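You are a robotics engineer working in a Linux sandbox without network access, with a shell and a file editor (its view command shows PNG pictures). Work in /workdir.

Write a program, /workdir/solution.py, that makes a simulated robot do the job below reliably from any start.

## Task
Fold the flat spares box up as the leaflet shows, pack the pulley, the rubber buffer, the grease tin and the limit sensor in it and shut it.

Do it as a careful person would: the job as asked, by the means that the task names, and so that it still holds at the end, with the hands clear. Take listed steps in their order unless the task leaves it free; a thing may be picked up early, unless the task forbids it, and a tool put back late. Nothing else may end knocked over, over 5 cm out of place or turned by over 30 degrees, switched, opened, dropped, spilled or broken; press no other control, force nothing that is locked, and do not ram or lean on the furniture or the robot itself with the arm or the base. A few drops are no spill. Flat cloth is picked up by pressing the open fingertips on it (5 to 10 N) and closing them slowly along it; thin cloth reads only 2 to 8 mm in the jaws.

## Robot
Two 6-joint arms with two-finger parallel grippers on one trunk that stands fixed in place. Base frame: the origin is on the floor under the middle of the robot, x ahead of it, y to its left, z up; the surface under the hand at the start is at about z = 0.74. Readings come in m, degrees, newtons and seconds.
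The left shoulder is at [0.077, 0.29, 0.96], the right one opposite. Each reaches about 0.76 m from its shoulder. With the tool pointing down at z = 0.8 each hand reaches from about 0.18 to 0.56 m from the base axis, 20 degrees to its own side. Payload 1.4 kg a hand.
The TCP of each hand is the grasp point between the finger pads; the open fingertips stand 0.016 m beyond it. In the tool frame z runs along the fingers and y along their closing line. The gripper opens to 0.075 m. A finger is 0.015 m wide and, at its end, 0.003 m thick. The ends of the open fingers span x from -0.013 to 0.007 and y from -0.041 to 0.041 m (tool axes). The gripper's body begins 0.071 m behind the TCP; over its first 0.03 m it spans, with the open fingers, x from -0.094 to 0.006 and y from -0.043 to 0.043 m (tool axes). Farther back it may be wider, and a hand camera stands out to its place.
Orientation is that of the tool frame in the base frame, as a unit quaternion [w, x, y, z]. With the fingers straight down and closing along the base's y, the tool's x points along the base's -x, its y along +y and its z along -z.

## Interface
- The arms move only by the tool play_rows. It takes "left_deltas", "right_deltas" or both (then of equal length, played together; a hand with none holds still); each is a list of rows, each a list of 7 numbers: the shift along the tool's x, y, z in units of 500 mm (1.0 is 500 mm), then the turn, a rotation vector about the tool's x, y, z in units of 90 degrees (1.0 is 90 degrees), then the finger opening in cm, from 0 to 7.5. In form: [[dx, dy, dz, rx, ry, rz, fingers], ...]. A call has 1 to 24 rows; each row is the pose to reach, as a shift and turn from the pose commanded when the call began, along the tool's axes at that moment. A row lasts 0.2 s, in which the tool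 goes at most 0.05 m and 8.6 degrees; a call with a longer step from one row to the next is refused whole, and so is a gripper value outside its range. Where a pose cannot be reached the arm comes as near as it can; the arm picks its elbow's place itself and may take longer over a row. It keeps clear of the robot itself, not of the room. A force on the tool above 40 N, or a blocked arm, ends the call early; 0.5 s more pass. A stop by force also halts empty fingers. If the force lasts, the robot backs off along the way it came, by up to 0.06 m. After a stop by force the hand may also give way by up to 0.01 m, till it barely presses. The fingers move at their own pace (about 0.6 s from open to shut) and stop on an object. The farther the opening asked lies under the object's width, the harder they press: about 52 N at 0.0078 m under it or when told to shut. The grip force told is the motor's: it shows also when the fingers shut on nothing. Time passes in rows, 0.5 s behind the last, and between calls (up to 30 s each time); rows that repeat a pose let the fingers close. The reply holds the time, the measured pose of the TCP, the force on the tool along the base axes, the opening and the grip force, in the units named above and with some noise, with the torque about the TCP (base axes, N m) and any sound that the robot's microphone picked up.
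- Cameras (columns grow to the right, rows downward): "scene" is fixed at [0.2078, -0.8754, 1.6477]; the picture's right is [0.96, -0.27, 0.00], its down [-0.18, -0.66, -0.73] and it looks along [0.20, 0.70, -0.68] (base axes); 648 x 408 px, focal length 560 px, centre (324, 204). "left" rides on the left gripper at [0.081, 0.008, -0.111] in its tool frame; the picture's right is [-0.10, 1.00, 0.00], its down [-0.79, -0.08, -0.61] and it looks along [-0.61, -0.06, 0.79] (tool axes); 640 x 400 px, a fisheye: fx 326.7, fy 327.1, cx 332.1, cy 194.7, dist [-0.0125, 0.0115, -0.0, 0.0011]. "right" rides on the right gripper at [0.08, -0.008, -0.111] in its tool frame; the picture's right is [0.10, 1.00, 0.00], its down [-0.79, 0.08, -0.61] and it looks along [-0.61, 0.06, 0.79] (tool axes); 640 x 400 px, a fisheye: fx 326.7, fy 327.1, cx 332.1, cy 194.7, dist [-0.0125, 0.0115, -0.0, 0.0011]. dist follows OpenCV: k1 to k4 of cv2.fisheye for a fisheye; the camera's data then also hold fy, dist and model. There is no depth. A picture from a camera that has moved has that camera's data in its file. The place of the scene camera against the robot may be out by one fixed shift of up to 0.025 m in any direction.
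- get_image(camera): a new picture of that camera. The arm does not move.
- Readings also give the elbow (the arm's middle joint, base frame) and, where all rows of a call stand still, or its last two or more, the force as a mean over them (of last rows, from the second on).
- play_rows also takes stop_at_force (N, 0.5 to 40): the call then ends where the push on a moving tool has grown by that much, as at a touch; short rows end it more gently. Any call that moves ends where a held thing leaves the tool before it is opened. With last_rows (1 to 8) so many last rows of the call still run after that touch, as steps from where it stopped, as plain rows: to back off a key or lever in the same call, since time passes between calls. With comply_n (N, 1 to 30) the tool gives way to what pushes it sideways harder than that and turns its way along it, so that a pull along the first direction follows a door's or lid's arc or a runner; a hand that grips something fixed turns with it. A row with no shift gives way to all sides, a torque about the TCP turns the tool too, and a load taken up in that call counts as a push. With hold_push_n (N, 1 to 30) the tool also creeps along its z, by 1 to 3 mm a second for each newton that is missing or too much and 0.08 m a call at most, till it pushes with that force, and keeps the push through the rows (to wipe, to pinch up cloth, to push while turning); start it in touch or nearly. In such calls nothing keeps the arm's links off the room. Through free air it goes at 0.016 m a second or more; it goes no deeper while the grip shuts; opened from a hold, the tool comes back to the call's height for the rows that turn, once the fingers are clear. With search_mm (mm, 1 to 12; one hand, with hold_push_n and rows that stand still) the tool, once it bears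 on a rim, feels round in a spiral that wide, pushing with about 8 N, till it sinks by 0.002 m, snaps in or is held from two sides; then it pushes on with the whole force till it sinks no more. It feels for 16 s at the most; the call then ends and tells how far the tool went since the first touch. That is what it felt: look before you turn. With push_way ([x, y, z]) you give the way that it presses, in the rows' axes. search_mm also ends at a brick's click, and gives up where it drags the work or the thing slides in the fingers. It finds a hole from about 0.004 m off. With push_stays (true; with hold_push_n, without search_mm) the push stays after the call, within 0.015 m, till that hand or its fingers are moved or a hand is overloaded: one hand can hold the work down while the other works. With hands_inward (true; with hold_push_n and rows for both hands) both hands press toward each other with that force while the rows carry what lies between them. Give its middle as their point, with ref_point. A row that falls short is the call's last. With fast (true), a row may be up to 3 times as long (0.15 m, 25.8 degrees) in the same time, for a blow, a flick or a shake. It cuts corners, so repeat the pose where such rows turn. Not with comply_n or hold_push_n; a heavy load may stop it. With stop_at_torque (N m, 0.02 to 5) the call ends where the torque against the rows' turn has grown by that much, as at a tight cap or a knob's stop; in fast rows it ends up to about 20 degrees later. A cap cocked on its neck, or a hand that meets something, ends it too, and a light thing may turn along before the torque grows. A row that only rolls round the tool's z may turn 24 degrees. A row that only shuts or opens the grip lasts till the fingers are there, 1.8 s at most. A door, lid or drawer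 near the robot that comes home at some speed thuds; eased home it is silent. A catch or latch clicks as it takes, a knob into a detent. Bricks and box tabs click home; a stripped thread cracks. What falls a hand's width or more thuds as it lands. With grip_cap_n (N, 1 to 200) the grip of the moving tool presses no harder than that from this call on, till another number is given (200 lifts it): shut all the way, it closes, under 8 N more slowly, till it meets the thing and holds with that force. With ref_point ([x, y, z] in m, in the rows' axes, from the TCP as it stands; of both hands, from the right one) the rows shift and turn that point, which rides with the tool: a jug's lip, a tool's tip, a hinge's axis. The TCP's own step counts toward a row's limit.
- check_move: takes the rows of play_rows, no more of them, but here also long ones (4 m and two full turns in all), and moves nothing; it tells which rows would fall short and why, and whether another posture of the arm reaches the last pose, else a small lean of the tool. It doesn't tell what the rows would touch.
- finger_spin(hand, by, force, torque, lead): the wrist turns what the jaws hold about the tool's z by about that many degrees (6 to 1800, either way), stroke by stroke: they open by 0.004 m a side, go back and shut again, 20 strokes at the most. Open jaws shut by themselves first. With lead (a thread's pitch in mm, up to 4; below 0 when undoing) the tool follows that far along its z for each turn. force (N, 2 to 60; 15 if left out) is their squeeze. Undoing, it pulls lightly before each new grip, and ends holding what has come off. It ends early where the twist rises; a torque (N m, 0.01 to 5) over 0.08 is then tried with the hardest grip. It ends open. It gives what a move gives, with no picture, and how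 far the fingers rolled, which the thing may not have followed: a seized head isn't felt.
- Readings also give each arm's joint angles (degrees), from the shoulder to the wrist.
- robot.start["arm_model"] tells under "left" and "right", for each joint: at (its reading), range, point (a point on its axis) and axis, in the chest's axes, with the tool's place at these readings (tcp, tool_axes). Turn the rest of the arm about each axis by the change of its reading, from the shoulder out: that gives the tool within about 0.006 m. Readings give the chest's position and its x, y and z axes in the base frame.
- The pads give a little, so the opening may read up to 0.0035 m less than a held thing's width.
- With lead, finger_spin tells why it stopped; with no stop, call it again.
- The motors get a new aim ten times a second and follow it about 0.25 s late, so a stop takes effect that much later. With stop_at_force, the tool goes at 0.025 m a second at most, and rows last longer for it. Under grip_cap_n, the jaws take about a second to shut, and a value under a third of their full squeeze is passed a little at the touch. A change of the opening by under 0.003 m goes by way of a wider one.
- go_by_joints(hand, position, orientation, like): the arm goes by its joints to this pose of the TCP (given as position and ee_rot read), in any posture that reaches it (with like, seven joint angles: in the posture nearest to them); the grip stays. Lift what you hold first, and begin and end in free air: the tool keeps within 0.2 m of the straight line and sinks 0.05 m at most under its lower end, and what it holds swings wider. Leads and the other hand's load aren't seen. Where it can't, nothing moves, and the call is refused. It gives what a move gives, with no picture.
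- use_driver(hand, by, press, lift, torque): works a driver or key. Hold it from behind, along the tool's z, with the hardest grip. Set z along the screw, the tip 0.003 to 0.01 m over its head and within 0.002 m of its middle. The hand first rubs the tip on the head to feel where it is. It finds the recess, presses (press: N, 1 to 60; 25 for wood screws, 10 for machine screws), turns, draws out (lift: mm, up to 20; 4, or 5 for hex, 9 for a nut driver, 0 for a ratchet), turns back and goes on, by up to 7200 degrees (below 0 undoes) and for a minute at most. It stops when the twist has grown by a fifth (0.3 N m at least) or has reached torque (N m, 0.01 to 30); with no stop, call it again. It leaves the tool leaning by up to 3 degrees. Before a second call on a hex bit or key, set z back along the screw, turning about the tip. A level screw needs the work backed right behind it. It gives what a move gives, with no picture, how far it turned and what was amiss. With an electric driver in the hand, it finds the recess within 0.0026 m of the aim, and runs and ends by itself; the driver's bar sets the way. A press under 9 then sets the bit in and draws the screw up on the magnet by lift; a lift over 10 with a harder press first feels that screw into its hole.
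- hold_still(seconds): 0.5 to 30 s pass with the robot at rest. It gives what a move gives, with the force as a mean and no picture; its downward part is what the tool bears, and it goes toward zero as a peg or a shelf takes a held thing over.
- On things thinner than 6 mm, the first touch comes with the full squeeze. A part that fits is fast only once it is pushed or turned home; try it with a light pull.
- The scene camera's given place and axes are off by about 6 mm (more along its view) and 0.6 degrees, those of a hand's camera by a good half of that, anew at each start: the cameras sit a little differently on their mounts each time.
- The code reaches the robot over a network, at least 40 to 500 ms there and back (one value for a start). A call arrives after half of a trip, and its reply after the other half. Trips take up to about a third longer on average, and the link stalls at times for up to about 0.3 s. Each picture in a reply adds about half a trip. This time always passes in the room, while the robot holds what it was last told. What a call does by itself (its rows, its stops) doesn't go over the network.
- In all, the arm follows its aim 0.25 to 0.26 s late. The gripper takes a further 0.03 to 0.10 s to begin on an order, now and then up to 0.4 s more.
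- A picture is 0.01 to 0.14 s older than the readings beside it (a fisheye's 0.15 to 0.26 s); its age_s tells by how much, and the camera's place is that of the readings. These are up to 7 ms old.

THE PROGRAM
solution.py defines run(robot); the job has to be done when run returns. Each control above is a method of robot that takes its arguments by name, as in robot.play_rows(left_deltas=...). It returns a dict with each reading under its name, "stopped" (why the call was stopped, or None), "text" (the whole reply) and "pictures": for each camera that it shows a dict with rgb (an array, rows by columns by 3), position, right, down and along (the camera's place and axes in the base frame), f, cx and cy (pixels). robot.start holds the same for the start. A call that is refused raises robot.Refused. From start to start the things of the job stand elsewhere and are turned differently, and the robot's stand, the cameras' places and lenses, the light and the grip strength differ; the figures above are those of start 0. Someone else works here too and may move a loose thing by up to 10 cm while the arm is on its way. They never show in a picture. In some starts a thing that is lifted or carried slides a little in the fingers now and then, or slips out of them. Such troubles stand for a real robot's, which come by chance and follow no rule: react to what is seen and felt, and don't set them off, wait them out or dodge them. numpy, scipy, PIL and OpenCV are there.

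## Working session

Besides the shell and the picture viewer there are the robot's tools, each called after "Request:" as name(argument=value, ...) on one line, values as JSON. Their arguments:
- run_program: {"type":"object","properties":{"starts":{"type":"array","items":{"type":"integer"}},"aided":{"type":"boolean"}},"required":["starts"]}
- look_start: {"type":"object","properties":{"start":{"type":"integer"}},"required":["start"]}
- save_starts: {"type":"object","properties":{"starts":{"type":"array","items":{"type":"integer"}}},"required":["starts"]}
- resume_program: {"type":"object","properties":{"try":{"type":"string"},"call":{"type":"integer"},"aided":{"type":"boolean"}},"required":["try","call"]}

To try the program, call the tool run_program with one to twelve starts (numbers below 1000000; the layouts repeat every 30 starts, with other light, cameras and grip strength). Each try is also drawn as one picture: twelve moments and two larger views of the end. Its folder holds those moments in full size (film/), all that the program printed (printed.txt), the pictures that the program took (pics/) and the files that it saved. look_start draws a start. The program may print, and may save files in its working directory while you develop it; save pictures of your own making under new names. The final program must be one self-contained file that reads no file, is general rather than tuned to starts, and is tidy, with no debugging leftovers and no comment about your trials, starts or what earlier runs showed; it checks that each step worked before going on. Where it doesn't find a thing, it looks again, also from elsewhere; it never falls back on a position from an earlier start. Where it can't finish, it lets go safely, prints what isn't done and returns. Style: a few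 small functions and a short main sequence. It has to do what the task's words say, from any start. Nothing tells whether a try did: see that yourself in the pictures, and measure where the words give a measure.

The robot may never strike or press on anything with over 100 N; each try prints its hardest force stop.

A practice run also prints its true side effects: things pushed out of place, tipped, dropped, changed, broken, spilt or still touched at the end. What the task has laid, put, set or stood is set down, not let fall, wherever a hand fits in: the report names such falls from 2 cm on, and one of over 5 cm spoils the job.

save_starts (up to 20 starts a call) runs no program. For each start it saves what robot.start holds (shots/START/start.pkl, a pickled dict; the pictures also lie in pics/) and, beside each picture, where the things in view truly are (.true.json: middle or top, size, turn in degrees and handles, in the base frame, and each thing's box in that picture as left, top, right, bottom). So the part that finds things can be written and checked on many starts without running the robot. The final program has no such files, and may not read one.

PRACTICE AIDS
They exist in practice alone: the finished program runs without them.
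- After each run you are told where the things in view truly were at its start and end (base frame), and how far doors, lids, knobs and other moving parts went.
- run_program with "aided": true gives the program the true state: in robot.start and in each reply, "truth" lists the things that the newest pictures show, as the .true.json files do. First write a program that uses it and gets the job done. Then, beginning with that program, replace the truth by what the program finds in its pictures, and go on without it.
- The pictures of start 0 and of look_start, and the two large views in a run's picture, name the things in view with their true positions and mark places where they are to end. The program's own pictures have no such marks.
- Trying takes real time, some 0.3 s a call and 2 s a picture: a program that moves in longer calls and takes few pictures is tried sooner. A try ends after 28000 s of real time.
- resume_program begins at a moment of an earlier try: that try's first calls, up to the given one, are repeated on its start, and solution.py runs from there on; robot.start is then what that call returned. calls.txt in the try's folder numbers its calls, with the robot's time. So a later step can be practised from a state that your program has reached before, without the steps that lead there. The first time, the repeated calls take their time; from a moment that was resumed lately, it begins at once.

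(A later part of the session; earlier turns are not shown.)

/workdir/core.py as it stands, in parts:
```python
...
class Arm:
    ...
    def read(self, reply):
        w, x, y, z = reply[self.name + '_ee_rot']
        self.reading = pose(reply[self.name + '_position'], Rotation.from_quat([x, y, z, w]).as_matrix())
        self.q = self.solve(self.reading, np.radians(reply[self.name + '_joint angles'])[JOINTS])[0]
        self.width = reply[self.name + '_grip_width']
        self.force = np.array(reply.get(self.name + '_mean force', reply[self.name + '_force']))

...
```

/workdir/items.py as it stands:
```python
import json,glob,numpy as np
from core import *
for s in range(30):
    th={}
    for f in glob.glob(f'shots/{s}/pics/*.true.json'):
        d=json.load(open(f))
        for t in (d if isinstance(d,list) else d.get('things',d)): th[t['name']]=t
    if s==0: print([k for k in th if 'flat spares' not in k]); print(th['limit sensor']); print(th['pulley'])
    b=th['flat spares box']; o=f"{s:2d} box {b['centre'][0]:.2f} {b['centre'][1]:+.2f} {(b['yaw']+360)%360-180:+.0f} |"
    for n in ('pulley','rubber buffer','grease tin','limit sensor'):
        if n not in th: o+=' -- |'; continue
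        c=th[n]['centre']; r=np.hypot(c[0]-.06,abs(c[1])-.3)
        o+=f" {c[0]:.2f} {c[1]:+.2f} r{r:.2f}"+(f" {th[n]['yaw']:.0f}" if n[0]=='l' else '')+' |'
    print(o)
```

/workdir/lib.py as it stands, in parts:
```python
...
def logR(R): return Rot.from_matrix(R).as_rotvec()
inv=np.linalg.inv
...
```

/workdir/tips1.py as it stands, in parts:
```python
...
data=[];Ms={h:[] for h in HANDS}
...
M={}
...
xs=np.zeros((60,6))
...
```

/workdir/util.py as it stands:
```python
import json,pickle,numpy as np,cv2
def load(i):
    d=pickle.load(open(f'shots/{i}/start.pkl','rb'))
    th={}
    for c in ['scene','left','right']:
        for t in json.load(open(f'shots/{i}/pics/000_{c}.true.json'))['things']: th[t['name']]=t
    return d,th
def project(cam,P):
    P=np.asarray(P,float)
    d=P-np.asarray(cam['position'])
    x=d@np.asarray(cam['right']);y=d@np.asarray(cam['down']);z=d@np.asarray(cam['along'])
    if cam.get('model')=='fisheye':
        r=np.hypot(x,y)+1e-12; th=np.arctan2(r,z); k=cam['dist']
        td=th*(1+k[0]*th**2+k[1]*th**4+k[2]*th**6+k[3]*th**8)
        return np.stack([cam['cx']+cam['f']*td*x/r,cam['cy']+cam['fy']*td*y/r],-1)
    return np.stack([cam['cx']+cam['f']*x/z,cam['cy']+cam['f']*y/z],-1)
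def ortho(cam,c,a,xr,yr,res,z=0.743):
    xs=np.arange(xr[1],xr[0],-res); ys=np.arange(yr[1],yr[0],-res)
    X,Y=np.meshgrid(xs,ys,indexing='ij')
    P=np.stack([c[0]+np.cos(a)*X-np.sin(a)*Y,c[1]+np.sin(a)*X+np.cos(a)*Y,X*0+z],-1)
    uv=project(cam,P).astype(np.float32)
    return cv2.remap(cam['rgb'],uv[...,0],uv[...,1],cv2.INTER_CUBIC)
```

```bash
cd /workdir; python3 items.py; cat fit6.py; cat fit5.py; cat tips1.py
```

```text
['pulley', 'rubber buffer', 'grease tin', 'limit sensor']
{'name': 'limit sensor', 'centre': [0.547, 0.019, 0.748], 'size': [0.044, 0.022, 0.017], 'yaw': -104.0, 'tilt': 0, 'foot_top_z': [0.74, 0.757], 'box': [262, 221, 290, 239]}
{'name': 'pulley', 'centre': [0.557, 0.098, 0.749], 'size': [0.034, 0.034, 0.018], 'yaw': -125.0, 'tilt': 0, 'foot_top_z': [0.74, 0.758], 'box': [316, 217, 339, 241]}
 0 box 0.30 +0.02 +9 | 0.56 +0.10 r0.54 | 0.48 -0.05 r0.49 | 0.47 +0.07 r0.47 | 0.55 +0.02 r0.56 -104 |
 1 box 0.37 -0.08 -3 | 0.56 -0.12 r0.53 | 0.56 -0.03 r0.56 | 0.53 +0.13 r0.50 | 0.56 -0.21 r0.51 -175 |
 2 box 0.25 +0.02 +6 | 0.42 +0.22 r0.37 | 0.43 -0.19 r0.39 | 0.45 -0.11 r0.44 | 0.52 +0.08 r0.51 32 |
 3 box 0.41 +0.08 -13 | 0.49 +0.30 r0.44 | 0.54 -0.08 r0.53 | 0.62 -0.04 r0.62 | 0.56 -0.18 r0.51 159 |
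 4 box 0.27 +0.11 -7 | 0.44 +0.29 r0.38 | 0.51 +0.12 r0.48 | 0.50 +0.02 r0.52 | 0.45 -0.18 r0.41 -129 |
 5 box 0.42 +0.03 -18 | 0.54 +0.24 r0.48 | 0.57 +0.15 r0.53 | 0.57 +0.31 r0.51 | 0.55 -0.12 r0.52 -96 |
 6 box 0.37 +0.00 -27 | 0.52 -0.09 r0.51 | 0.60 +0.28 r0.54 | 0.64 -0.04 r0.64 | 0.58 +0.10 r0.56 61 |
 7 box 0.35 +0.10 -6 | 0.61 +0.16 r0.56 | 0.53 +0.17 r0.48 | 0.55 -0.06 r0.54 | 0.55 -0.15 r0.51 -179 |
 8 box 0.37 +0.12 -40 | 0.57 +0.21 r0.52 | 0.57 -0.01 r0.59 | 0.51 -0.12 r0.48 | 0.53 +0.06 r0.53 156 |
 9 box 0.26 +0.11 +10 | 0.43 +0.34 r0.37 | 0.51 -0.16 r0.47 | 0.45 +0.02 r0.48 | 0.50 +0.19 r0.46 63 |
10 box 0.34 +0.14 +12 | 0.59 +0.30 r0.54 | 0.54 +0.06 r0.53 | 0.59 -0.04 r0.59 | 0.59 -0.14 r0.56 -88 |
11 box 0.45 +0.13 -30 | 0.55 -0.02 r0.57 | 0.62 +0.09 r0.60 | 0.63 -0.04 r0.62 | 0.59 -0.14 r0.55 158 |
12 box 0.40 -0.10 -11 | 0.56 +0.06 r0.55 | 0.59 -0.07 r0.57 | 0.56 -0.33 r0.50 | 0.60 -0.15 r0.56 170 |
13 box 0.41 -0.01 +32 | 0.63 -0.06 r0.62 | 0.58 +0.19 r0.53 | 0.55 +0.07 r0.54 | 0.65 -0.27 r0.59 -115 |
14 box 0.32 +0.01 -38 | 0.48 -0.08 r0.48 | 0.39 -0.16 r0.36 | 0.53 +0.13 r0.50 | 0.53 -0.01 r0.55 -56 |
15 box 0.31 +0.14 +37 | 0.54 +0.19 r0.49 | 0.46 +0.26 r0.41 | 0.56 +0.02 r0.58 | 0.57 +0.11 r0.54 25 |
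16 box 0.28 +0.04 +2 | 0.52 +0.18 r0.48 | 0.51 +0.12 r0.48 | 0.49 +0.05 r0.50 | 0.50 -0.03 r0.51 2 |
17 box 0.34 +0.01 -15 | 0.53 +0.16 r0.48 | 0.54 +0.04 r0.54 | 0.58 -0.07 r0.56 | 0.56 -0.14 r0.53 100 |
18 box 0.36 +0.02 +5 | 0.60 +0.01 r0.62 | 0.53 +0.12 r0.50 | 0.63 +0.22 r0.58 | 0.57 -0.07 r0.56 68 |
19 box 0.41 +0.01 -33 | 0.62 -0.04 r0.62 | 0.63 +0.12 r0.60 | 0.67 -0.11 r0.64 | 0.54 -0.21 r0.49 42 |
20 box 0.41 +0.11 -16 | 0.56 +0.28 r0.50 | 0.64 -0.05 r0.63 | 0.57 -0.05 r0.57 | 0.59 +0.05 r0.58 65 |
21 box 0.36 +0.04 +2 | 0.49 +0.21 r0.44 | 0.56 +0.20 r0.51 | 0.52 +0.13 r0.49 | 0.59 -0.02 r0.60 30 |
22 box 0.34 +0.10 -27 | 0.42 +0.36 r0.36 | 0.57 +0.29 r0.51 | 0.57 -0.04 r0.57 | 0.59 +0.06 r0.58 -163 |
23 box 0.42 -0.08 -15 | 0.62 -0.20 r0.57 | 0.58 +0.09 r0.56 | 0.62 -0.07 r0.61 | 0.65 -0.15 r0.61 9 |
24 box 0.34 +0.04 -19 | 0.52 +0.03 r0.53 | 0.40 +0.26 r0.34 | 0.44 -0.17 r0.40 | 0.53 -0.08 r0.51 20 |
25 box 0.35 -0.01 -7 | 0.55 +0.06 r0.55 | 0.50 -0.04 r0.51 | 0.51 -0.13 r0.48 | 0.52 -0.24 r0.47 -156 |
26 box 0.35 +0.03 -10 | 0.55 +0.18 r0.50 | 0.57 -0.12 r0.54 | 0.56 +0.03 r0.57 | 0.59 +0.13 r0.56 98 |
27 box 0.29 +0.02 -15 | 0.53 +0.13 r0.50 | 0.49 -0.16 r0.45 | 0.46 -0.03 r0.49 | 0.51 +0.05 r0.52 111 |
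28 box 0.37 -0.11 -18 | 0.49 +0.22 r0.44 | 0.55 -0.23 r0.49 | 0.58 -0.12 r0.55 | 0.48 -0.26 r0.42 70 |
29 box 0.38 +0.00 -21 | 0.58 +0.08 r0.56 | 0.58 +0.21 r0.53 | 0.58 +0.02 r0.59 | 0.51 -0.14 r0.48 -153 |
from fit5 import *
xs,M=pickle.load(open('mounts.pkl','rb'))
cal={}
for (run,h),vs in groups.items():
    st=int(run.split('start')[1]); As=[];ys=[];Ws=[]
    for v in vs:
        A,Cm,Jq=feats(v,'cB'); y=tw(inv(Cm)@v['B']@v['C'])
        As.append(A);ys.append(y);Ws.append(inv(inv(v['H'])+Jq@Jq.T*np.radians(.1)**2+np.diag([.0003]*3+[.001]*3)**2))
    H=sum(a.T@w@a for a,w in zip(As,Ws))+np.eye(24); b=sum(a.T@w@y for a,w,y in zip(As,Ws,ys))
    m=xs[st*2+HANDS.index(h)]-xs.mean(0); sc=np.array([.004]*3+[.006]*3); sd=np.array([.0005]*3+[.003]*3)
    H[6:12,6:12]+=np.diag((sc/sd)**2); b[6:12]+=sc*m/sd**2
    x=np.linalg.solve(H,b)
    cal[st,h]=dict(dq=x[:6]*.04,mount=x[6:12]*sc,c=x[12:18]*np.array([0,.002,.003,.02,.03,.03]),t=x[18:21]*.004,r=x[21:]*.01,ch=vs[0]['ch'],B=vs[0]['B'])
    print(st,h,{k:np.round(v*1000,1) for k,v in cal[st,h].items() if k not in('ch','B')})
pickle.dump(cal,open('cal.pkl','wb'))
from fit2 import *
V=pickle.load(open('views2.pkl','rb'))
groups={}
for v in V: groups.setdefault((v['run'],v['h']),[]).append(v)
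def tw(T): return np.r_[T[:3,3],logR(T[:3,:3])]
def feats(v,kind):
    ch=v['ch'];q=v['q'];F,J,P=ch.fk(q,True); Cm=F@v['C0']; R=Cm[:3,:3]
    def col(axis,pt): return np.r_[R.T@np.cross(axis,Cm[:3,3]-pt),R.T@axis]
    Jq=np.array([col(J[3:,i],P[i]) for i in range(6)]).T
    cols=[Jq*.04,np.diag([.004]*3+[.006]*3)]
    if 'c' in kind: cols.append(Jq*v['tau']*np.array([0,.002,.003,.02,.03,.03]))
    if 'b' in kind: cols.append(Jq*np.tanh(v['tau']/.05)*.01)
    if 'd' in kind:
        A=read(v['r'],v['h']);c=v['cmd'][v['h']]
        tau=-J.T@np.r_[v['r'][v['h']+'_force'],v['r'][v['h']+'_ft_torque']]
        cols.append(Jq*np.sign(tau)*.005)
    if 'g' in kind: cols.append(Jq*(q-ch.at)*.02)
    if 's' in kind: cols+= [Jq*np.sin(q)*.01,Jq*np.cos(q)*.01]
    if 'B' in kind: cols+=[np.array([np.r_[R.T@e,0,0,0]*.004 for e in np.eye(3)]+[col(e,P[0])*.01 for e in np.eye(3)]).T]
    if 'L' in kind:
        cols+=[np.array([np.r_[R.T@(P[i+1]-P[i])/np.linalg.norm(P[i+1]-P[i]),0,0,0]*.002 for i in range(1,4)]).T]
    return np.hstack(cols),Cm,Jq
def run(kind,show=False):
    tot=[];tip=[]
    for key,vs in groups.items():
        As=[];ys=[];Ws=[]
        for v in vs:
            A,Cm,Jq=feats(v,kind); y=tw(inv(Cm)@v['B']@v['C'])
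            S=inv(v['H'])+Jq@Jq.T*np.radians(.1)**2+np.diag([.0003]*3+[.001]*3)**2
            As.append(A);ys.append(y);Ws.append(inv(S))
        def solve(ix):
            return np.linalg.solve(sum(As[i].T@Ws[i]@As[i] for i in ix)+np.eye(As[0].shape[1]),sum(As[i].T@Ws[i]@ys[i] for i in ix))
        x=solve(range(len(vs)))
        for i,v in enumerate(vs):
            xi=solve([j for j in range(len(vs)) if j!=i]); e=ys[i]-As[i]@xi
            tot.append(e@Ws[i]@e); p=inv(v['C0'])[:3,3]; tip.append(np.linalg.norm(e[:3]+np.cross(e[3:],p)))
        if show: print(key[0][-7:],key[1][0],np.round(x,1))
    print(kind,np.round(np.percentile(tot,[50,90]),1),'tip mm',np.round(np.percentile(tip,[50,90])*1000,1))
if __name__=='__main__':
    for k in ['','c','b','cb','cd','cg','cs','cB','cL','cbd','cbB','cbBL','cbdg','cbdB','cbdgsBL']: run(k)
    run('cbdB',True)
from util import *
from lib import *
from fit0 import campose,withpose
from scipy.ndimage import map_coordinates,gaussian_filter
from scipy.optimize import least_squares
data=[];Ms={h:[] for h in HANDS}
for i in range(30):
    d,th=load(i)
    for h in HANDS:
        cam=d['pictures'][h]; Ms[h].append(inv(read(d,h))@campose(cam)); data.append([i,h,cam,d[h+'_grip_width']])
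M={}
for h in HANDS:
    m=np.mean(Ms[h],0); U,_,V=np.linalg.svd(m[:3,:3]); m[:3,:3]=U@V; M[h]=m; print(h,m[:3,3],logR(m[:3,:3]))
zo=np.array([.014,.010,.004,-.002,-.008,-.014,-.022,-.030,-.038]); yo=np.array([.003,.0037,.0048,.006,.007,.009,.0125,.016,.0195])
zi=np.array([.014,.010,.004,-.002,-.010,-.018,-.026,-.034]); xi=np.array([-.005,-.009,-.0125,-.016,-.021,-.026,-.032,-.04]); zt=.016
def points(w):
    P=[];N=[];I=[]
    for sg in (1,-1):
        for k in range(len(zo)):
            P.append((.006,sg*(w/2+yo[k]),zo[k])); N.append((0,sg,np.gradient(yo,zo)[k]*-1)); I.append(k)
        for k in range(len(zi)):
            P.append((xi[k],sg*w/2,zi[k])); N.append((-1,0,np.gradient(xi,zi)[k])); I.append(len(zo)+k)
        P.append((.006,sg*(w/2+.001),zt)); N.append((0,0,1)); I.append(len(zo)+len(zi))
    return np.array(P),np.array(N),np.array(I)
def fit(cam,h,w,x,fixed=False):
    lum=gaussian_filter(np.log(cam['rgb'].astype(float).max(2)+8),.7)
    P,N,I=points(w)
    for reach in ((14,8,4,2) if not x.any() else (4,2)):
        c=withpose(cam,M[h]@pose(x[:3],rv(x[3:]))); u=project(c,P)
        tg=np.where(np.abs(N[:,1:2])>.5,np.cross(N,[1,0,0]),np.where(N[:,:1]<-.5,np.cross(N,[0,1,0]),[0,1,0]))
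        t=project(c,P+tg*1e-3)-u; o=project(c,P+N*1e-3)-u
        n=np.c_[-t[:,1],t[:,0]]; n/=np.linalg.norm(n,axis=1)[:,None]; n*=np.sign((n*o).sum(1))[:,None]
        s=np.arange(-reach-1,reach+1.01,.25); pts=u[:,None]+n[:,None]*s[None,:,None]
        pr=map_coordinates(lum,[pts[...,1],pts[...,0]],order=1); g=pr[:,8:]-pr[:,:-8]
        k=g.argmax(1); ok=g.max(1)>.15; tgt=u+n*s[4:-4][k][:,None]
        f=lambda x:np.r_[(((project(withpose(cam,M[h]@pose(x[:3],rv(x[3:]))),P)-tgt)*n).sum(1)*ok)/.4,x/np.array([.002,.002,.004,.004,.004,.004])]
        if fixed:
            e=-f(x)[:-6]*.4; return x,e,e/(n*o).sum(1)*1e-3,ok,I
        sol=least_squares(f,x,loss='cauchy',f_scale=max(1.5,reach/2),x_scale=.003); x=sol.x
    e=-sol.fun[:-6]*.4
    return x,e,e/(n*o).sum(1)*1e-3,ok,I
xs=np.zeros((60,6))
for it in range(8):
    acc=[];E=[]
    for j,(i,h,cam,w) in enumerate(data):
        xs[j],e,d,ok,I=fit(cam,h,w,xs[j]*(it>2)); E.append(np.median(abs(e[ok])))
    for j,(i,h,cam,w) in enumerate(data):
        _,e,d,ok,I=fit(cam,h,w,xs[j]-xs.mean(0),True); acc.append(np.where(ok,d,np.nan).reshape(2,-1))
    d=np.nanmedian(np.vstack(acc),0)
    # keep the mean mount error at nought
    m=xs.mean(0); Pn=points(.075)
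    yo+=d[:len(zo)]; xi-=d[len(zo):-1]; zt+=d[-1]
    print(np.round(np.median(E),2),np.round(np.max(E),2),'mean',np.round(xs.mean(0)*1000,1),'sd',np.round(xs.std(0)*1000,1))
print(zo,yo,zi,xi,zt)
for j,(i,h,cam,w) in enumerate(data):
    if i in (0,7,18,26): print(i,h,np.round(xs[j,:3]*1000,1),np.round(np.degrees(xs[j,3:]),2))
pickle.dump((xs,M),open('mounts.pkl','wb'))
```

View /workdir/start0/pics/000_scene.png

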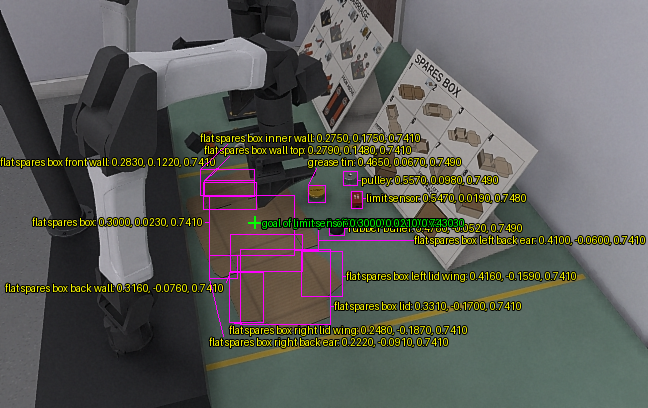

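```bash
cd /workdir; cat fit0.py fit1.py; cat > v/m.py <<'E'
import cv2,numpy as np,sys
ims=[]
for i in (0,3,8,11,13,15):
    row=[cv2.resize(cv2.imread(f'/workdir/shots/{i}/pics/000_{c}.png')[:400,:640],None,fx=.62,fy=.62,interpolation=cv2.INTER_AREA) for c in ('scene','left','right')]
    ims.append(np.hstack(row))
cv2.imwrite('/workdir/v/a.png',np.vstack(ims))
E
python3 v/m.py
```

```text
from util import *
from lib import *
from scipy.optimize import least_squares
from scipy.ndimage import map_coordinates,gaussian_filter
half=np.array([(0,.1770),(.021,.1770),(.022,.1795),(.055,.1795),(.056,.1770),(.0665,.1770),(.0665,.1236),(.0725,.1236),(.0725,.135),(.1075,.135),(.1175,.115),(.1175,.0732),(.1187,.0732),(.1187,-.0732),(.1175,-.0732),(.1175,-.108),(.1075,-.127),(.074,-.127),(.0665,-.130),(.080,-.139),(.106,-.174),(.106,-.245),(.0675,-.260),(.0675,-.2666),(.063,-.2666),(.052,-.3046),(0,-.3046)])
def samples(half,step=.003):
    poly=np.vstack([half,(half*[-1,1])[::-1]])
    P=[];N=[];I=[]
    for i,(a,b) in enumerate(zip(poly,np.roll(poly,-1,0))):
        L=np.linalg.norm(b-a)
        if L<.012: continue
        d=(b-a)/L
        for s in np.arange(.004,L-.004,step): P.append(a+d*s);N.append([-d[1],d[0]]);I.append(i)
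    return np.array(P),np.array(N),np.array(I)
def campose(c): return pose(c['position'],np.array([c['right'],c['down'],c['along']]).T)
def withpose(c,T): return dict(c,position=T[:3,3],right=T[:3,0],down=T[:3,1],along=T[:3,2])
def fit(cam,B,half):
    "returns the camera's pose in the box frame"
    C=inv(B)@campose(cam); U,_,V=np.linalg.svd(C[:3,:3]); C[:3,:3]=U@V
    f=gaussian_filter(cam['rgb'].astype(float),(.7,.7,0)); chroma=(f[...,0]-f[...,1])/(f[...,0]+f[...,1]+10); lum=f.mean(2)
    P,N,I=samples(half)
    for reach in (30,20,10,5,3,3):
        face=((C[:2,3]-P)*N).sum(1)>0
        X=np.c_[P,np.where(face,0.,.0025)]
        c=withpose(cam,C); u=project(c,X); tg=project(c,X+np.c_[N[:,1],-N[:,0],0*N[:,0]]*1e-3)-u; o=project(c,X+np.c_[N,0*N[:,0]]*1e-3)-u
        n=np.c_[-tg[:,1],tg[:,0]]; n/=np.linalg.norm(n,axis=1)[:,None]; n*=np.sign((n*o).sum(1))[:,None]
        s=np.arange(-reach-3,reach+3.01,.5); pts=u[:,None]+n[:,None]*s[None,:,None]
        pr=map_coordinates(chroma,[pts[...,1],pts[...,0]],order=1,cval=np.nan)
        g=pr[:,:-4]-pr[:,4:]; g=np.nan_to_num(g)
        good=(pr[:,4:-8+4][:,:0].shape)
        ins=np.roll(pr,5,1)[:,2:-2]; out=np.roll(pr,-5,1)[:,2:-2]
        g[~((ins>.05)&(out<-.04))]=0; g[:,:4]=0; g[:,-4:]=0
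        k=g.argmax(1); ok=g.max(1)>.04
        r=np.arange(len(k)); k=np.clip(k,1,g.shape[1]-2); a,b,cc=g[r,k-1],g[r,k],g[r,k+1]
        d=s[2:-2][k]+.5*np.clip(.5*(a-cc)/(a-2*b+cc-1e-9),-1,1)
        tgt=u+n*d[:,None]
        def res(x):
            T=C@pose(x[:3],rv(x[3:]))
            return np.r_[((project(withpose(cam,T),X[ok])-tgt[ok])*n[ok]).sum(1),x[:3]/.02,x[3:]/.1]
        sol=least_squares(res,np.zeros(6),loss='cauchy',f_scale=max(reach/5,.7),x_scale=[.01]*3+[.05]*3); x=sol.x
        C=C@pose(x[:3],rv(x[3:]))
    e=sol.fun[:-6]
    return C,ok.sum(),np.median(abs(e)),(I[ok],-e/(n*o).sum(1)[ok])
if __name__=='__main__':
    import sys
    L=pickle.load(open('runs/004_start0/log.pkl','rb')); B=box_truth(L['start'])
    tiles=[]
    for sh in L['shots'][:18]:
        cam=sh['cam']; C,n,e,_=fit(cam,B,half)
        Ttrue=B@C@inv(campose(cam))@read(sh['r'],sh['name']); Tr=read(sh['r'],sh['name'])
        print(sh['name'],n,round(e,2),np.round((Ttrue[:3,3]-Tr[:3,3])*1000,1),np.round(np.degrees(logR(Ttrue[:3,:3]@Tr[:3,:3].T)),1),np.round(np.degrees(logR(Tr[:3,:3].T@Ttrue[:3,:3])),1))
        im=ortho(withpose(cam,C),(0,0),0,(-.13,.13),(-.32,.19),.0003,z=.0025).astype(float)
        im[im.mean(2)<62]=np.nan
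        tiles.append(im/np.nanmedian(im[(im[...,0]>im[...,1]*1.1)])*130)
    im=np.nan_to_num(np.nanmedian(tiles,0)).clip(0,255).astype(np.uint8)
    for sx in(1,-1):
        for p in half: cv2.circle(im,(int((.19-p[1])/.0003+.5),int((.13-sx*p[0])/.0003+.5)),2,(255,0,0),-1)
    cv2.imwrite('v/a.png',im[...,::-1])
from fit0 import *
import sys
half=np.array([(0,.1770),(.021,.1770),(.022,.1795),(.055,.1795),(.056,.1770),(.0665,.1770),(.0675,.1236),(.0745,.1236),(.0745,.134),(.1065,.134),(.117,.115),(.117,.0732),(.1187,.0732),(.1187,-.0732),(.117,-.0732),(.117,-.108),(.1065,-.1275),(.074,-.1275),(.0665,-.128),(.0745,-.131),(.0865,-.1425),(.098,-.158),(.106,-.174),(.106,-.245),(.0675,-.260),(.0675,-.2666),(.063,-.2666),(.052,-.3046),(0,-.3046)])
def match(cam,C,half,reach):
    f=gaussian_filter(cam['rgb'].astype(float),(.7,.7,0)); chroma=(f[...,0]-f[...,1])/(f[...,0]+f[...,1]+10)
    P,N,I=samples(half)
    face=((C[:2,3]-P)*N).sum(1)>0
    X=np.c_[P,np.where(face,0.,.0025)]
    c=withpose(cam,C); u=project(c,X); tg=project(c,X+np.c_[N[:,1],-N[:,0],0*N[:,0]]*1e-3)-u; o=project(c,X+np.c_[N,0*N[:,0]]*1e-3)-u
    n=np.c_[-tg[:,1],tg[:,0]]; n/=np.linalg.norm(n,axis=1)[:,None]; n*=np.sign((n*o).sum(1))[:,None]
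    s=np.arange(-reach-3,reach+3.01,.5); pts=u[:,None]+n[:,None]*s[None,:,None]
    pr=map_coordinates(chroma,[pts[...,1],pts[...,0]],order=1,cval=np.nan)
    g=pr[:,:-4]-pr[:,4:]; g=np.nan_to_num(g)
    ins=np.roll(pr,5,1)[:,2:-2]; out=np.roll(pr,-5,1)[:,2:-2]
    g[~((ins>.05)&(out<-.04))]=0; g[:,:4]=0; g[:,-4:]=0
    k=g.argmax(1); ok=g.max(1)>.04
    r=np.arange(len(k)); k=np.clip(k,1,g.shape[1]-2); a,b,cc=g[r,k-1],g[r,k],g[r,k+1]
    d=s[2:-2][k]+.5*np.clip(.5*(a-cc)/(a-2*b+cc-1e-9),-1,1)
    return X[ok],(u+n*d[:,None])[ok],n[ok],N[ok],I[ok],face[ok]
def gravity(ch,q):
    "rough gravity torques at the joints"
    T,J,P=ch.fk(q,True); A=J[3:].T
    ms=[(1,(P[1]+P[2])/2,1.47),(2,(P[2]+P[3])/2,.98),(3,P[3]*.5+P[4]*.5,.47),(4,P[5],.4),(5,T[:3,3]+T[:3,:3]@[-.04,0,-.09],.7)]
    tau=np.zeros(6)
    for j,p,m in ms:
        for i in range(j+1): tau[i]+=A[i]@np.cross(p-P[i],[0,0,-9.81*m])
    return tau
if __name__=='__main__':
    L=pickle.load(open('runs/004_start0/log.pkl','rb')); B0=box_truth(L['start'])
    ch={h:Chain(L['start']['arm_model'][h]) for h in HANDS}
    shots=L['shots'][:18]
    for sh in shots:
        h=sh['name']; sh['q']=joints(sh['r'],h); F,sh['J'],_=ch[h].fk(sh['q'],True); sh['tau']=gravity(ch[h],sh['q'])
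        R=read(sh['r'],h); sh['M']=inv(R)@campose(sh['cam'])
        print(h,np.round((F[:3,3]-R[:3,3])*1000,1),np.round(np.degrees(logR(F[:3,:3]@R[:3,:3].T)),2),sh['M'][:3,3],np.round(sh['tau'],2))
    nE=2*len(half)
    for use_tau in (0,1):
        sig=np.r_[np.tile(np.r_[[.03]*6,[.003]*3,[.006]*3,[.01*use_tau+1e-9]*6],2),.0005,.0005,.0001,.003,[.001]*len(half),.0005]
        def model(x,sh):
            v=x*sig; k=HANDS.index(sh['name'])*18; a=v[k:k+18]; h=sh['name']
            T=ch[h].fk(sh['q']+a[:6]+a[12:]*sh['tau'])@inv(ch[h].fk(sh['q']))@read(sh['r'],h)
            B=B0@pose(v[36:39],rv([0,0,v[39]]))
            return inv(B)@T@sh['M']@pose(a[6:9],rv(a[9:12]))
        x=np.zeros(len(sig))
        for reach in (30,15,6,3,3):
            ms=[match(sh['cam'],model(x,sh),half,reach) for sh in shots]
            def res(x,split=False):
                out=[]; v=x*sig
                for sh,(X,t,n,N,I,face) in zip(shots,ms):
                    I2=np.where(I<len(half),I,2*len(half)-2-I)
                    Y=X.copy(); Y[:,:2]+=N*v[40+I2][:,None]; Y[:,2]+=v[-1]*~face
                    out.append(((project(withpose(sh['cam'],model(x,sh)),Y)-t)*n).sum(1))
                return out if split else np.r_[np.concatenate(out)/2,x]
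            x=least_squares(res,x,loss='soft_l1',f_scale=max(reach/10,.5),max_nfev=8).x
        v=x*sig
        for k in (0,18): print('dq',np.degrees(v[k:k+6]),'mount',v[k+6:k+9]*1000,np.degrees(v[k+9:k+12]),'c',np.degrees(v[k+12:k+18]))
        print('box',v[36:40],'edges',np.round(v[40:]*1000,1))
        print('rms',np.round([np.median(abs(e)) for e in res(x,True)],2))
    np.save('cal0.npy',v)
```

View /workdir/v/a.png

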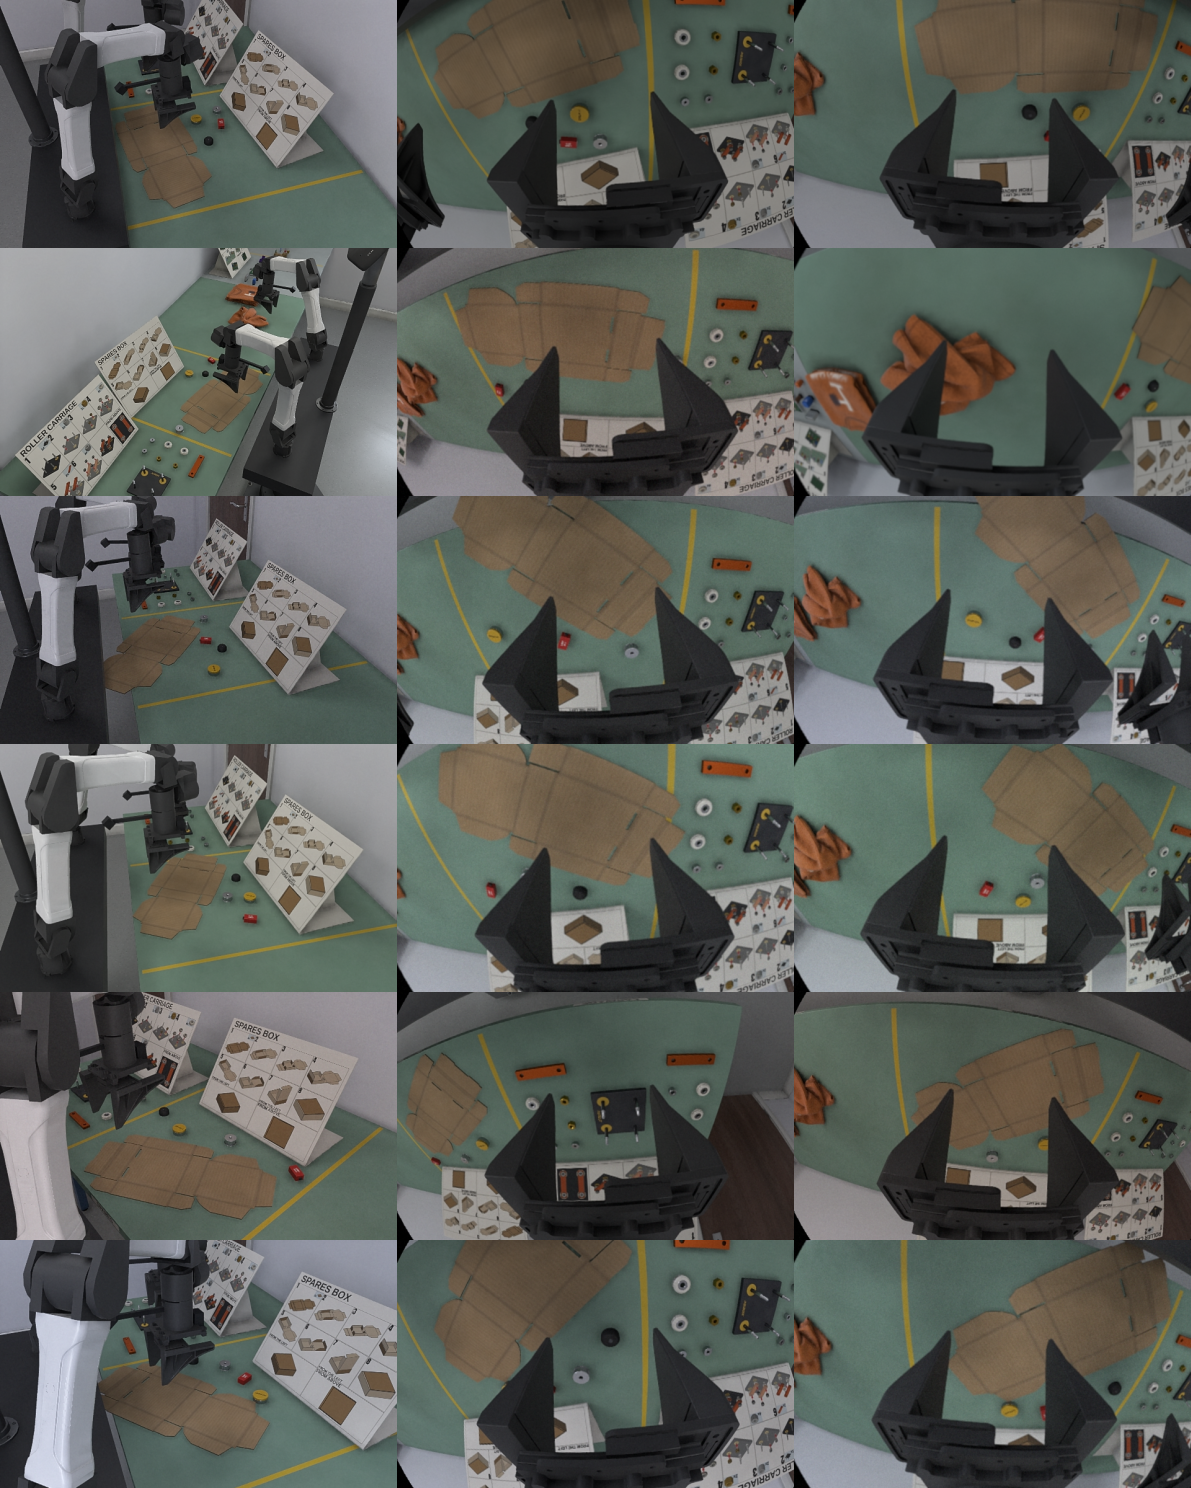

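```bash
cd /workdir; ls runs/0[2-5]*/pics/*_{left,right}.png | grep -v 000_ | awk -F/ '{printf "%s/%s ", substr($2,1,3), $4}' | cut -c1-1500; cat > v/m.py <<'E'
import cv2,numpy as np,sys,glob
fs=[glob.glob(f'/workdir/runs/{r}_start26/pics/*_{c}.png') for r,c in (('029','left'),('029','right'),('031','left'),('035','left'),('035','right'),('052','left'))]
fs=[sorted(f for f in g if '/000_' not in f) for g in fs]
sel=[fs[0][0],fs[0][-1],fs[1][-1],fs[2][-1],fs[5][0],fs[5][-1]]
ims=[cv2.imread(f) for f in sel]
cv2.imwrite('/workdir/v/a.png',np.vstack([np.hstack(ims[i:i+2]) for i in (0,2,4)]))
E
python3 v/m.py; cat runs/052_start26/pics/$(ls runs/052_start26/pics | grep left.json | tail -1)
```

```text
027/152_left.png 027/154_left.png 027/158_left.png 027/159_right.png 028/153_left.png 028/155_left.png 028/157_left.png 028/158_right.png 029/153_left.png 029/155_left.png 029/165_left.png 029/170_right.png 030/183_left.png 031/184_left.png 032/258_right.png 033/270_right.png 033/271_left.png 034/313_right.png 034/314_left.png 035/360_right.png 035/361_left.png 037/385_right.png 037/386_left.png 038/368_right.png 038/369_left.png 038/372_left.png 039/369_right.png 039/370_left.png 039/373_left.png 043/406_right.png 043/408_left.png 043/410_left.png 043/411_right.png 044/406_right.png 044/408_left.png 044/410_left.png 044/411_right.png 045/412_right.png 045/414_left.png 045/417_left.png 045/419_left.png 045/422_left.png 045/425_left.png 046/420_left.png 046/421_left.png 046/423_left.png 046/424_left.png 046/428_left.png 046/431_left.png 047/390_left.png 047/392_left.png 047/394_left.png 047/396_left.png 047/399_left.png 047/403_left.png 049/399_left.png 049/400_left.png 049/402_left.png 049/404_left.png 049/406_left.png 049/410_left.png 049/414_left.png 050/400_left.png 050/401_left.png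 050/403_left.png 050/406_left.png 050/407_right.png 050/409_left.png 050/412_left.png 050/416_left.png 052/396_left.png 052/399_left.png 052/402_left.png 052/404_left.png 052/407_left.png 052/411_left.png 
{"position": [0.2608, 0.2121, 0.9358], "right": [0.0529, 0.7792, -0.6246], "down": [0.8168, 0.3261, 0.4759], "along": [0.5745, -0.5353, -0.6192], "f": 326.7, "cx": 332.1, "cy": 194.7, "fy": 327.1, "dist": [-0.0125, 0.0115, -0.0, 0.0011], "model": "fisheye", "age_s": 0.2}
```

View /workdir/v/a.png

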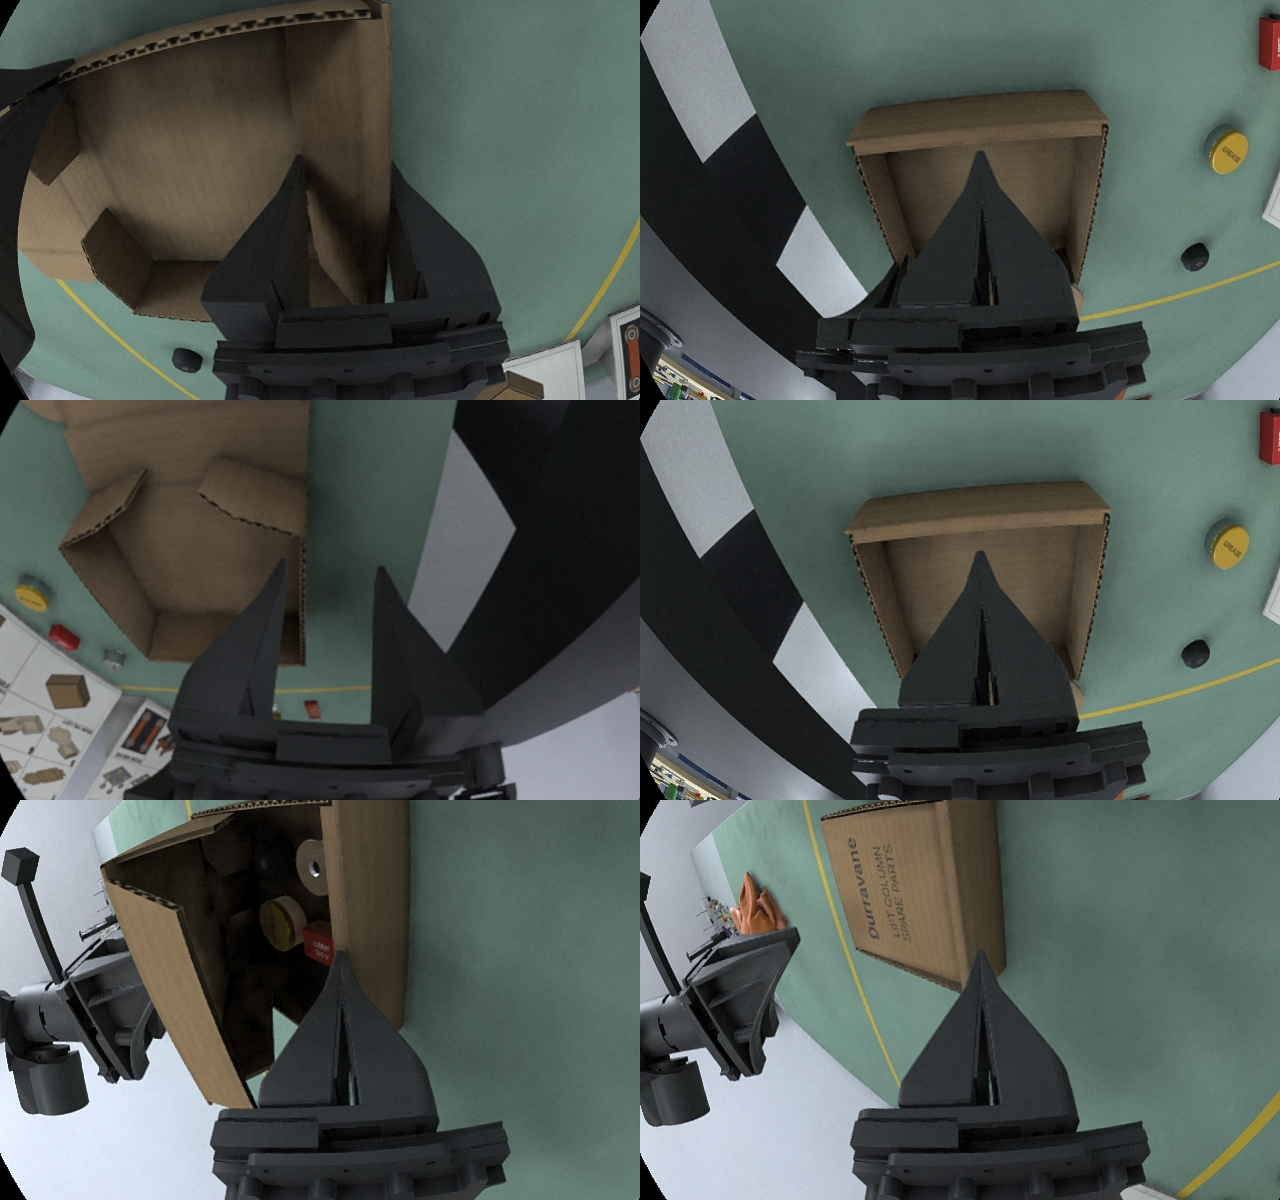

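```bash
cd /workdir; cat > v/m.py <<'E'
import sys; sys.path.insert(0,'/workdir')
from util import *
tiles=[]
for i in range(30):
    d,th=load(i)
    cam=d['pictures']['scene']
    im=ortho(cam,(0,0),0,(.05,.85),(-.55,.6),.005,z=.74)
    im=(255*(im/255.)**.7).astype(np.uint8).copy()
    px=lambda x,y:(int((.6-y)/.005),int((.85-x)/.005))
    cv2.rectangle(im,px(.35+.119,.03+.179),px(.35-.119,.03-.305),(255,0,0),1)
    for n,t in th.items():
        if 'spares box' not in n and 'centre' in t: cv2.circle(im,px(*t['centre'][:2]),2,(0,0,255),-1)
    cv2.putText(im,str(i),(3,14),0,.5,(255,255,0),1)
    tiles.append(im[:160,:230])
cv2.imwrite('v/a.png',np.vstack([np.hstack(tiles[i:i+6]) for i in range(0,30,6)])[...,::-1])
print(sorted({n for i in range(30) for n in load(i)[1]}))
E
python3 v/m.py
```

```text
['black carriage plate', 'brass spacer', 'flat spares box', 'flat spares box back wall', 'flat spares box front wall', 'flat spares box inner wall', 'flat spares box inside', 'flat spares box left back ear', 'flat spares box left front ear', 'flat spares box left lid wing', 'flat spares box left side', 'flat spares box lid', 'flat spares box lid flap', 'flat spares box right back ear', 'flat spares box right front ear', 'flat spares box right lid wing', 'flat spares box right side', 'flat spares box wall top', 'grease tin', 'limit sensor', 'orange bridge bar', 'orange t-shirt', 'pulley', 'round spacer', 'rubber buffer', 'white guide roller']
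```

View /workdir/v/a.png

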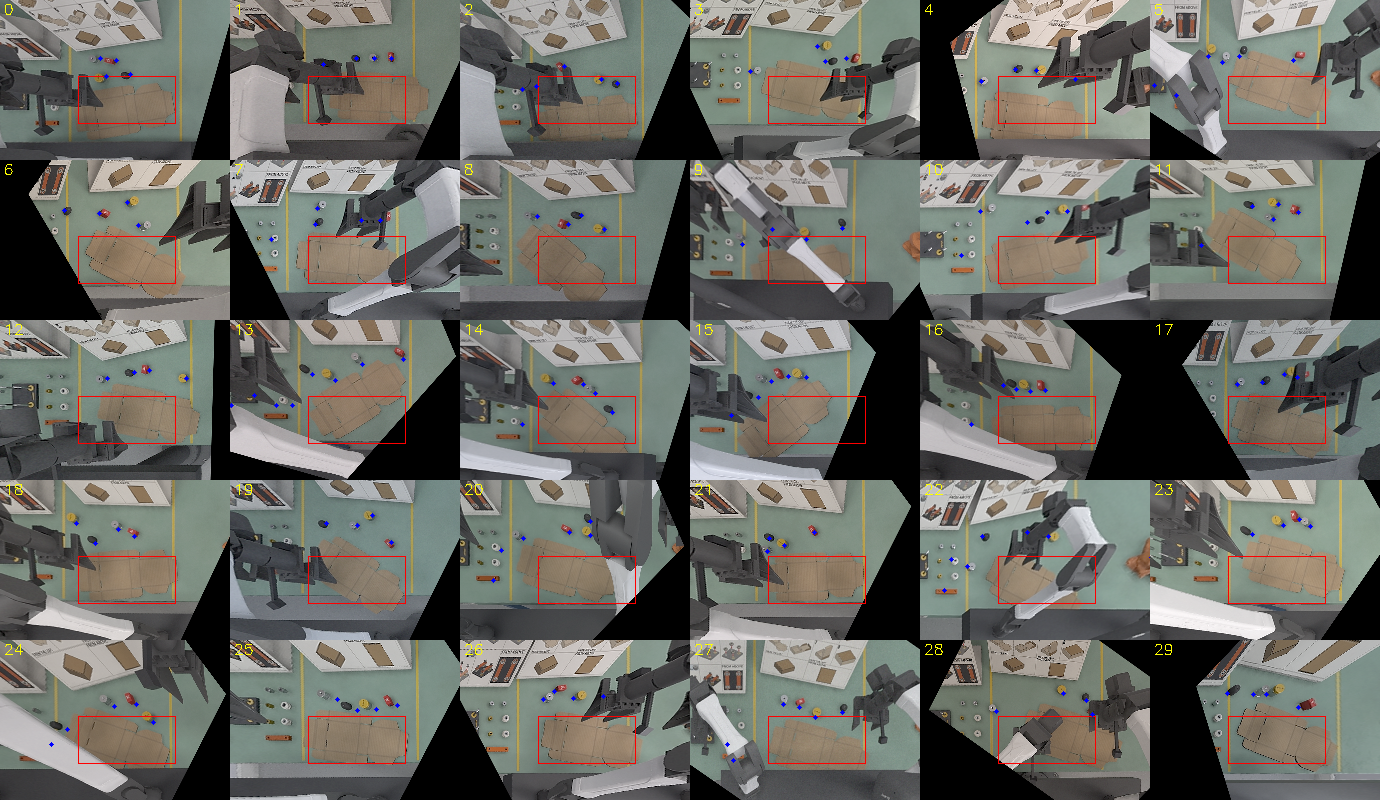

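```bash
cd /workdir; cat > v/m.py <<'E'
import sys; sys.path.insert(0,'/workdir')
exec(open('/workdir/tips1.py').read().replace("pickle.dump((xs,M),open('mounts.pkl','wb'))",""))
G=np.array([np.r_[(inv(M[h])@Ms[h][i])[:3,3],logR((inv(M[h])@Ms[h][i])[:3,:3])] for i,h,_,_ in data])
print('given sd',G.std(0)*1000); print('fit sd',xs.std(0)*1000,'mean',xs.mean(0)*1000)
print('corr',[round(np.corrcoef(G[:,k],xs[:,k])[0,1],2) for k in range(6)])
for i,h,cam,w in data[:8]: print(cam['f'],cam['fy'],cam['cx'],cam['cy'],cam['dist'],cam['rgb'].shape)
from scipy.ndimage import gaussian_filter
rows=[]
for i,h,cam,w in data:
    f=gaussian_filter(cam['rgb'].astype(float),(1,1,0)); c=(f[...,0]-f[...,1])/(f[...,0]+f[...,1]+10)
    g=np.median(f[(c<-.06)],0); m=(c>.05)&(c<.2)&(f[...,2]>.45*f[...,0]); k=np.median(f[m],0) if m.sum()>3000 else g*np.nan
    d=np.median(f[345:385,250:400].reshape(-1,3),0)
    rows.append(np.r_[g,k,d,np.log(g[0]/g[1]),np.log(g[2]/g[1]),np.log(k[0]/k[1]),np.log(k[2]/k[1]),np.log(d[0]/d[1]),np.log(d[2]/d[1])])
np.set_printoptions(precision=2,suppress=True,linewidth=200)
rows=np.array(rows); print(np.nanpercentile(rows,[0,10,50,90,100],axis=0))
E
python3 v/m.py 2>&1 | tail -32
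```

```text
0.29 0.47 mean [ 0.5 -0.8 -0.4 -4.9  1.8  0.6] sd [1.7 2.2 3.9 3.3 3.7 3.1]
0.28 0.42 mean [ 0.6 -0.8 -0.2 -4.5  1.5  0.6] sd [1.7 2.2 3.9 3.2 3.1 2.8]
0.28 0.46 mean [ 0.6 -0.5 -0.2 -2.5  1.5  0.8] sd [1.7 2.2 3.9 2.6 3.2 2.9]
0.33 0.46 mean [ 0.6 -0.7 -0.1 -3.8  1.4  0.7] sd [1.7 2.3 3.9 3.  3.  2.7]
0.32 0.48 mean [ 0.6 -0.6 -0.3 -3.   1.4  0.8] sd [1.7 2.2 3.9 2.8 3.  2.8]
0.36 0.49 mean [ 0.6 -0.7 -0.2 -3.2  1.5  0.7] sd [1.7 2.2 3.9 2.8 2.9 2.6]
0.31 0.49 mean [ 0.6 -0.5 -0.3 -2.   1.5  0.8] sd [1.7 2.2 3.9 2.5 3.1 2.6]
[ 0.014  0.01   0.004 -0.002 -0.008 -0.014 -0.022 -0.03  -0.038] [0.0034 0.0041 0.0049 0.0065 0.007  0.0091 0.0125 0.0158 0.0191] [ 0.014  0.01   0.004 -0.002 -0.01  -0.018 -0.026 -0.034] [-0.0041 -0.0055 -0.0106 -0.0179 -0.0251 -0.0294 -0.0331 -0.038 ] 0.014824068376538626
0 left [ 0.9  0.1 -6. ] [-0.15  0.03 -0.06]
0 right [-2.9  1.3 -7.5] [-0.37 -0.03 -0.08]
7 left [2.4 2.9 4.9] [-0.07  0.04  0.16]
7 right [ 2.5  0.5 -1.9] [-0.1   0.36 -0.02]
18 left [-0.4 -0.2  3.6] [ 0.01 -0.    0.  ]
18 right [-0.3  2.2  1.5] [-0.2   0.11  0.04]
26 left [-4.1  0.6  1.4] [-0.13  0.02  0.13]
26 right [-0.  -4.   1.4] [-0.06  0.15  0.1 ]
given sd [0.4357 0.345  0.3558 1.2091 1.1525 1.2527]
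fit sd [1.6982 2.231  3.8727 2.4801 3.0739 2.6414] mean [ 0.5725 -0.4547 -0.2867 -2.0185  1.4709  0.7655]
corr [np.float64(-0.17), np.float64(0.24), np.float64(-0.1), np.float64(-0.08), np.float64(0.03), np.float64(-0.2)]
326.7 327.1 332.1 194.7 [-0.0125  0.0115 -0.      0.0011] (400, 640, 3)
326.7 327.1 332.1 194.7 [-0.0125  0.0115 -0.      0.0011] (400, 640, 3)
326.7 327.1 332.1 194.7 [-0.0125  0.0115 -0.      0.0011] (400, 640, 3)
326.7 327.1 332.1 194.7 [-0.0125  0.0115 -0.      0.0011] (400, 640, 3)
326.7 327.1 332.1 194.7 [-0.0125  0.0115 -0.      0.0011] (400, 640, 3)
326.7 327.1 332.1 194.7 [-0.0125  0.0115 -0.      0.0011] (400, 640, 3)
326.7 327.1 332.1 194.7 [-0.0125  0.0115 -0.      0.0011] (400, 640, 3)
326.7 327.1 332.1 194.7 [-0.0125  0.0115 -0.      0.0011] (400, 640, 3)
[[ 59.72  74.28  67.46  48.51  38.38  34.96  21.74  22.82  25.14  -0.23  -0.16   0.13  -0.31  -0.05  -0.04]
 [ 73.07  88.6   80.91  84.69  72.1   55.35  27.75  27.36  29.07  -0.23  -0.13   0.15  -0.28  -0.04  -0.01]
 [ 89.99 107.82  99.26 106.15  88.97  68.87  37.22  37.29  39.01  -0.2   -0.1    0.18  -0.25  -0.     0.04]
 [106.43 129.61 117.34 123.94 106.51  83.33  48.3   50.06  51.02  -0.17  -0.07   0.21  -0.21   0.03   0.08]
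 [116.49 141.33 127.76 144.78 120.61  94.08  54.69  53.4   55.79  -0.15  -0.04   0.23  -0.07   0.06   0.11]]
```

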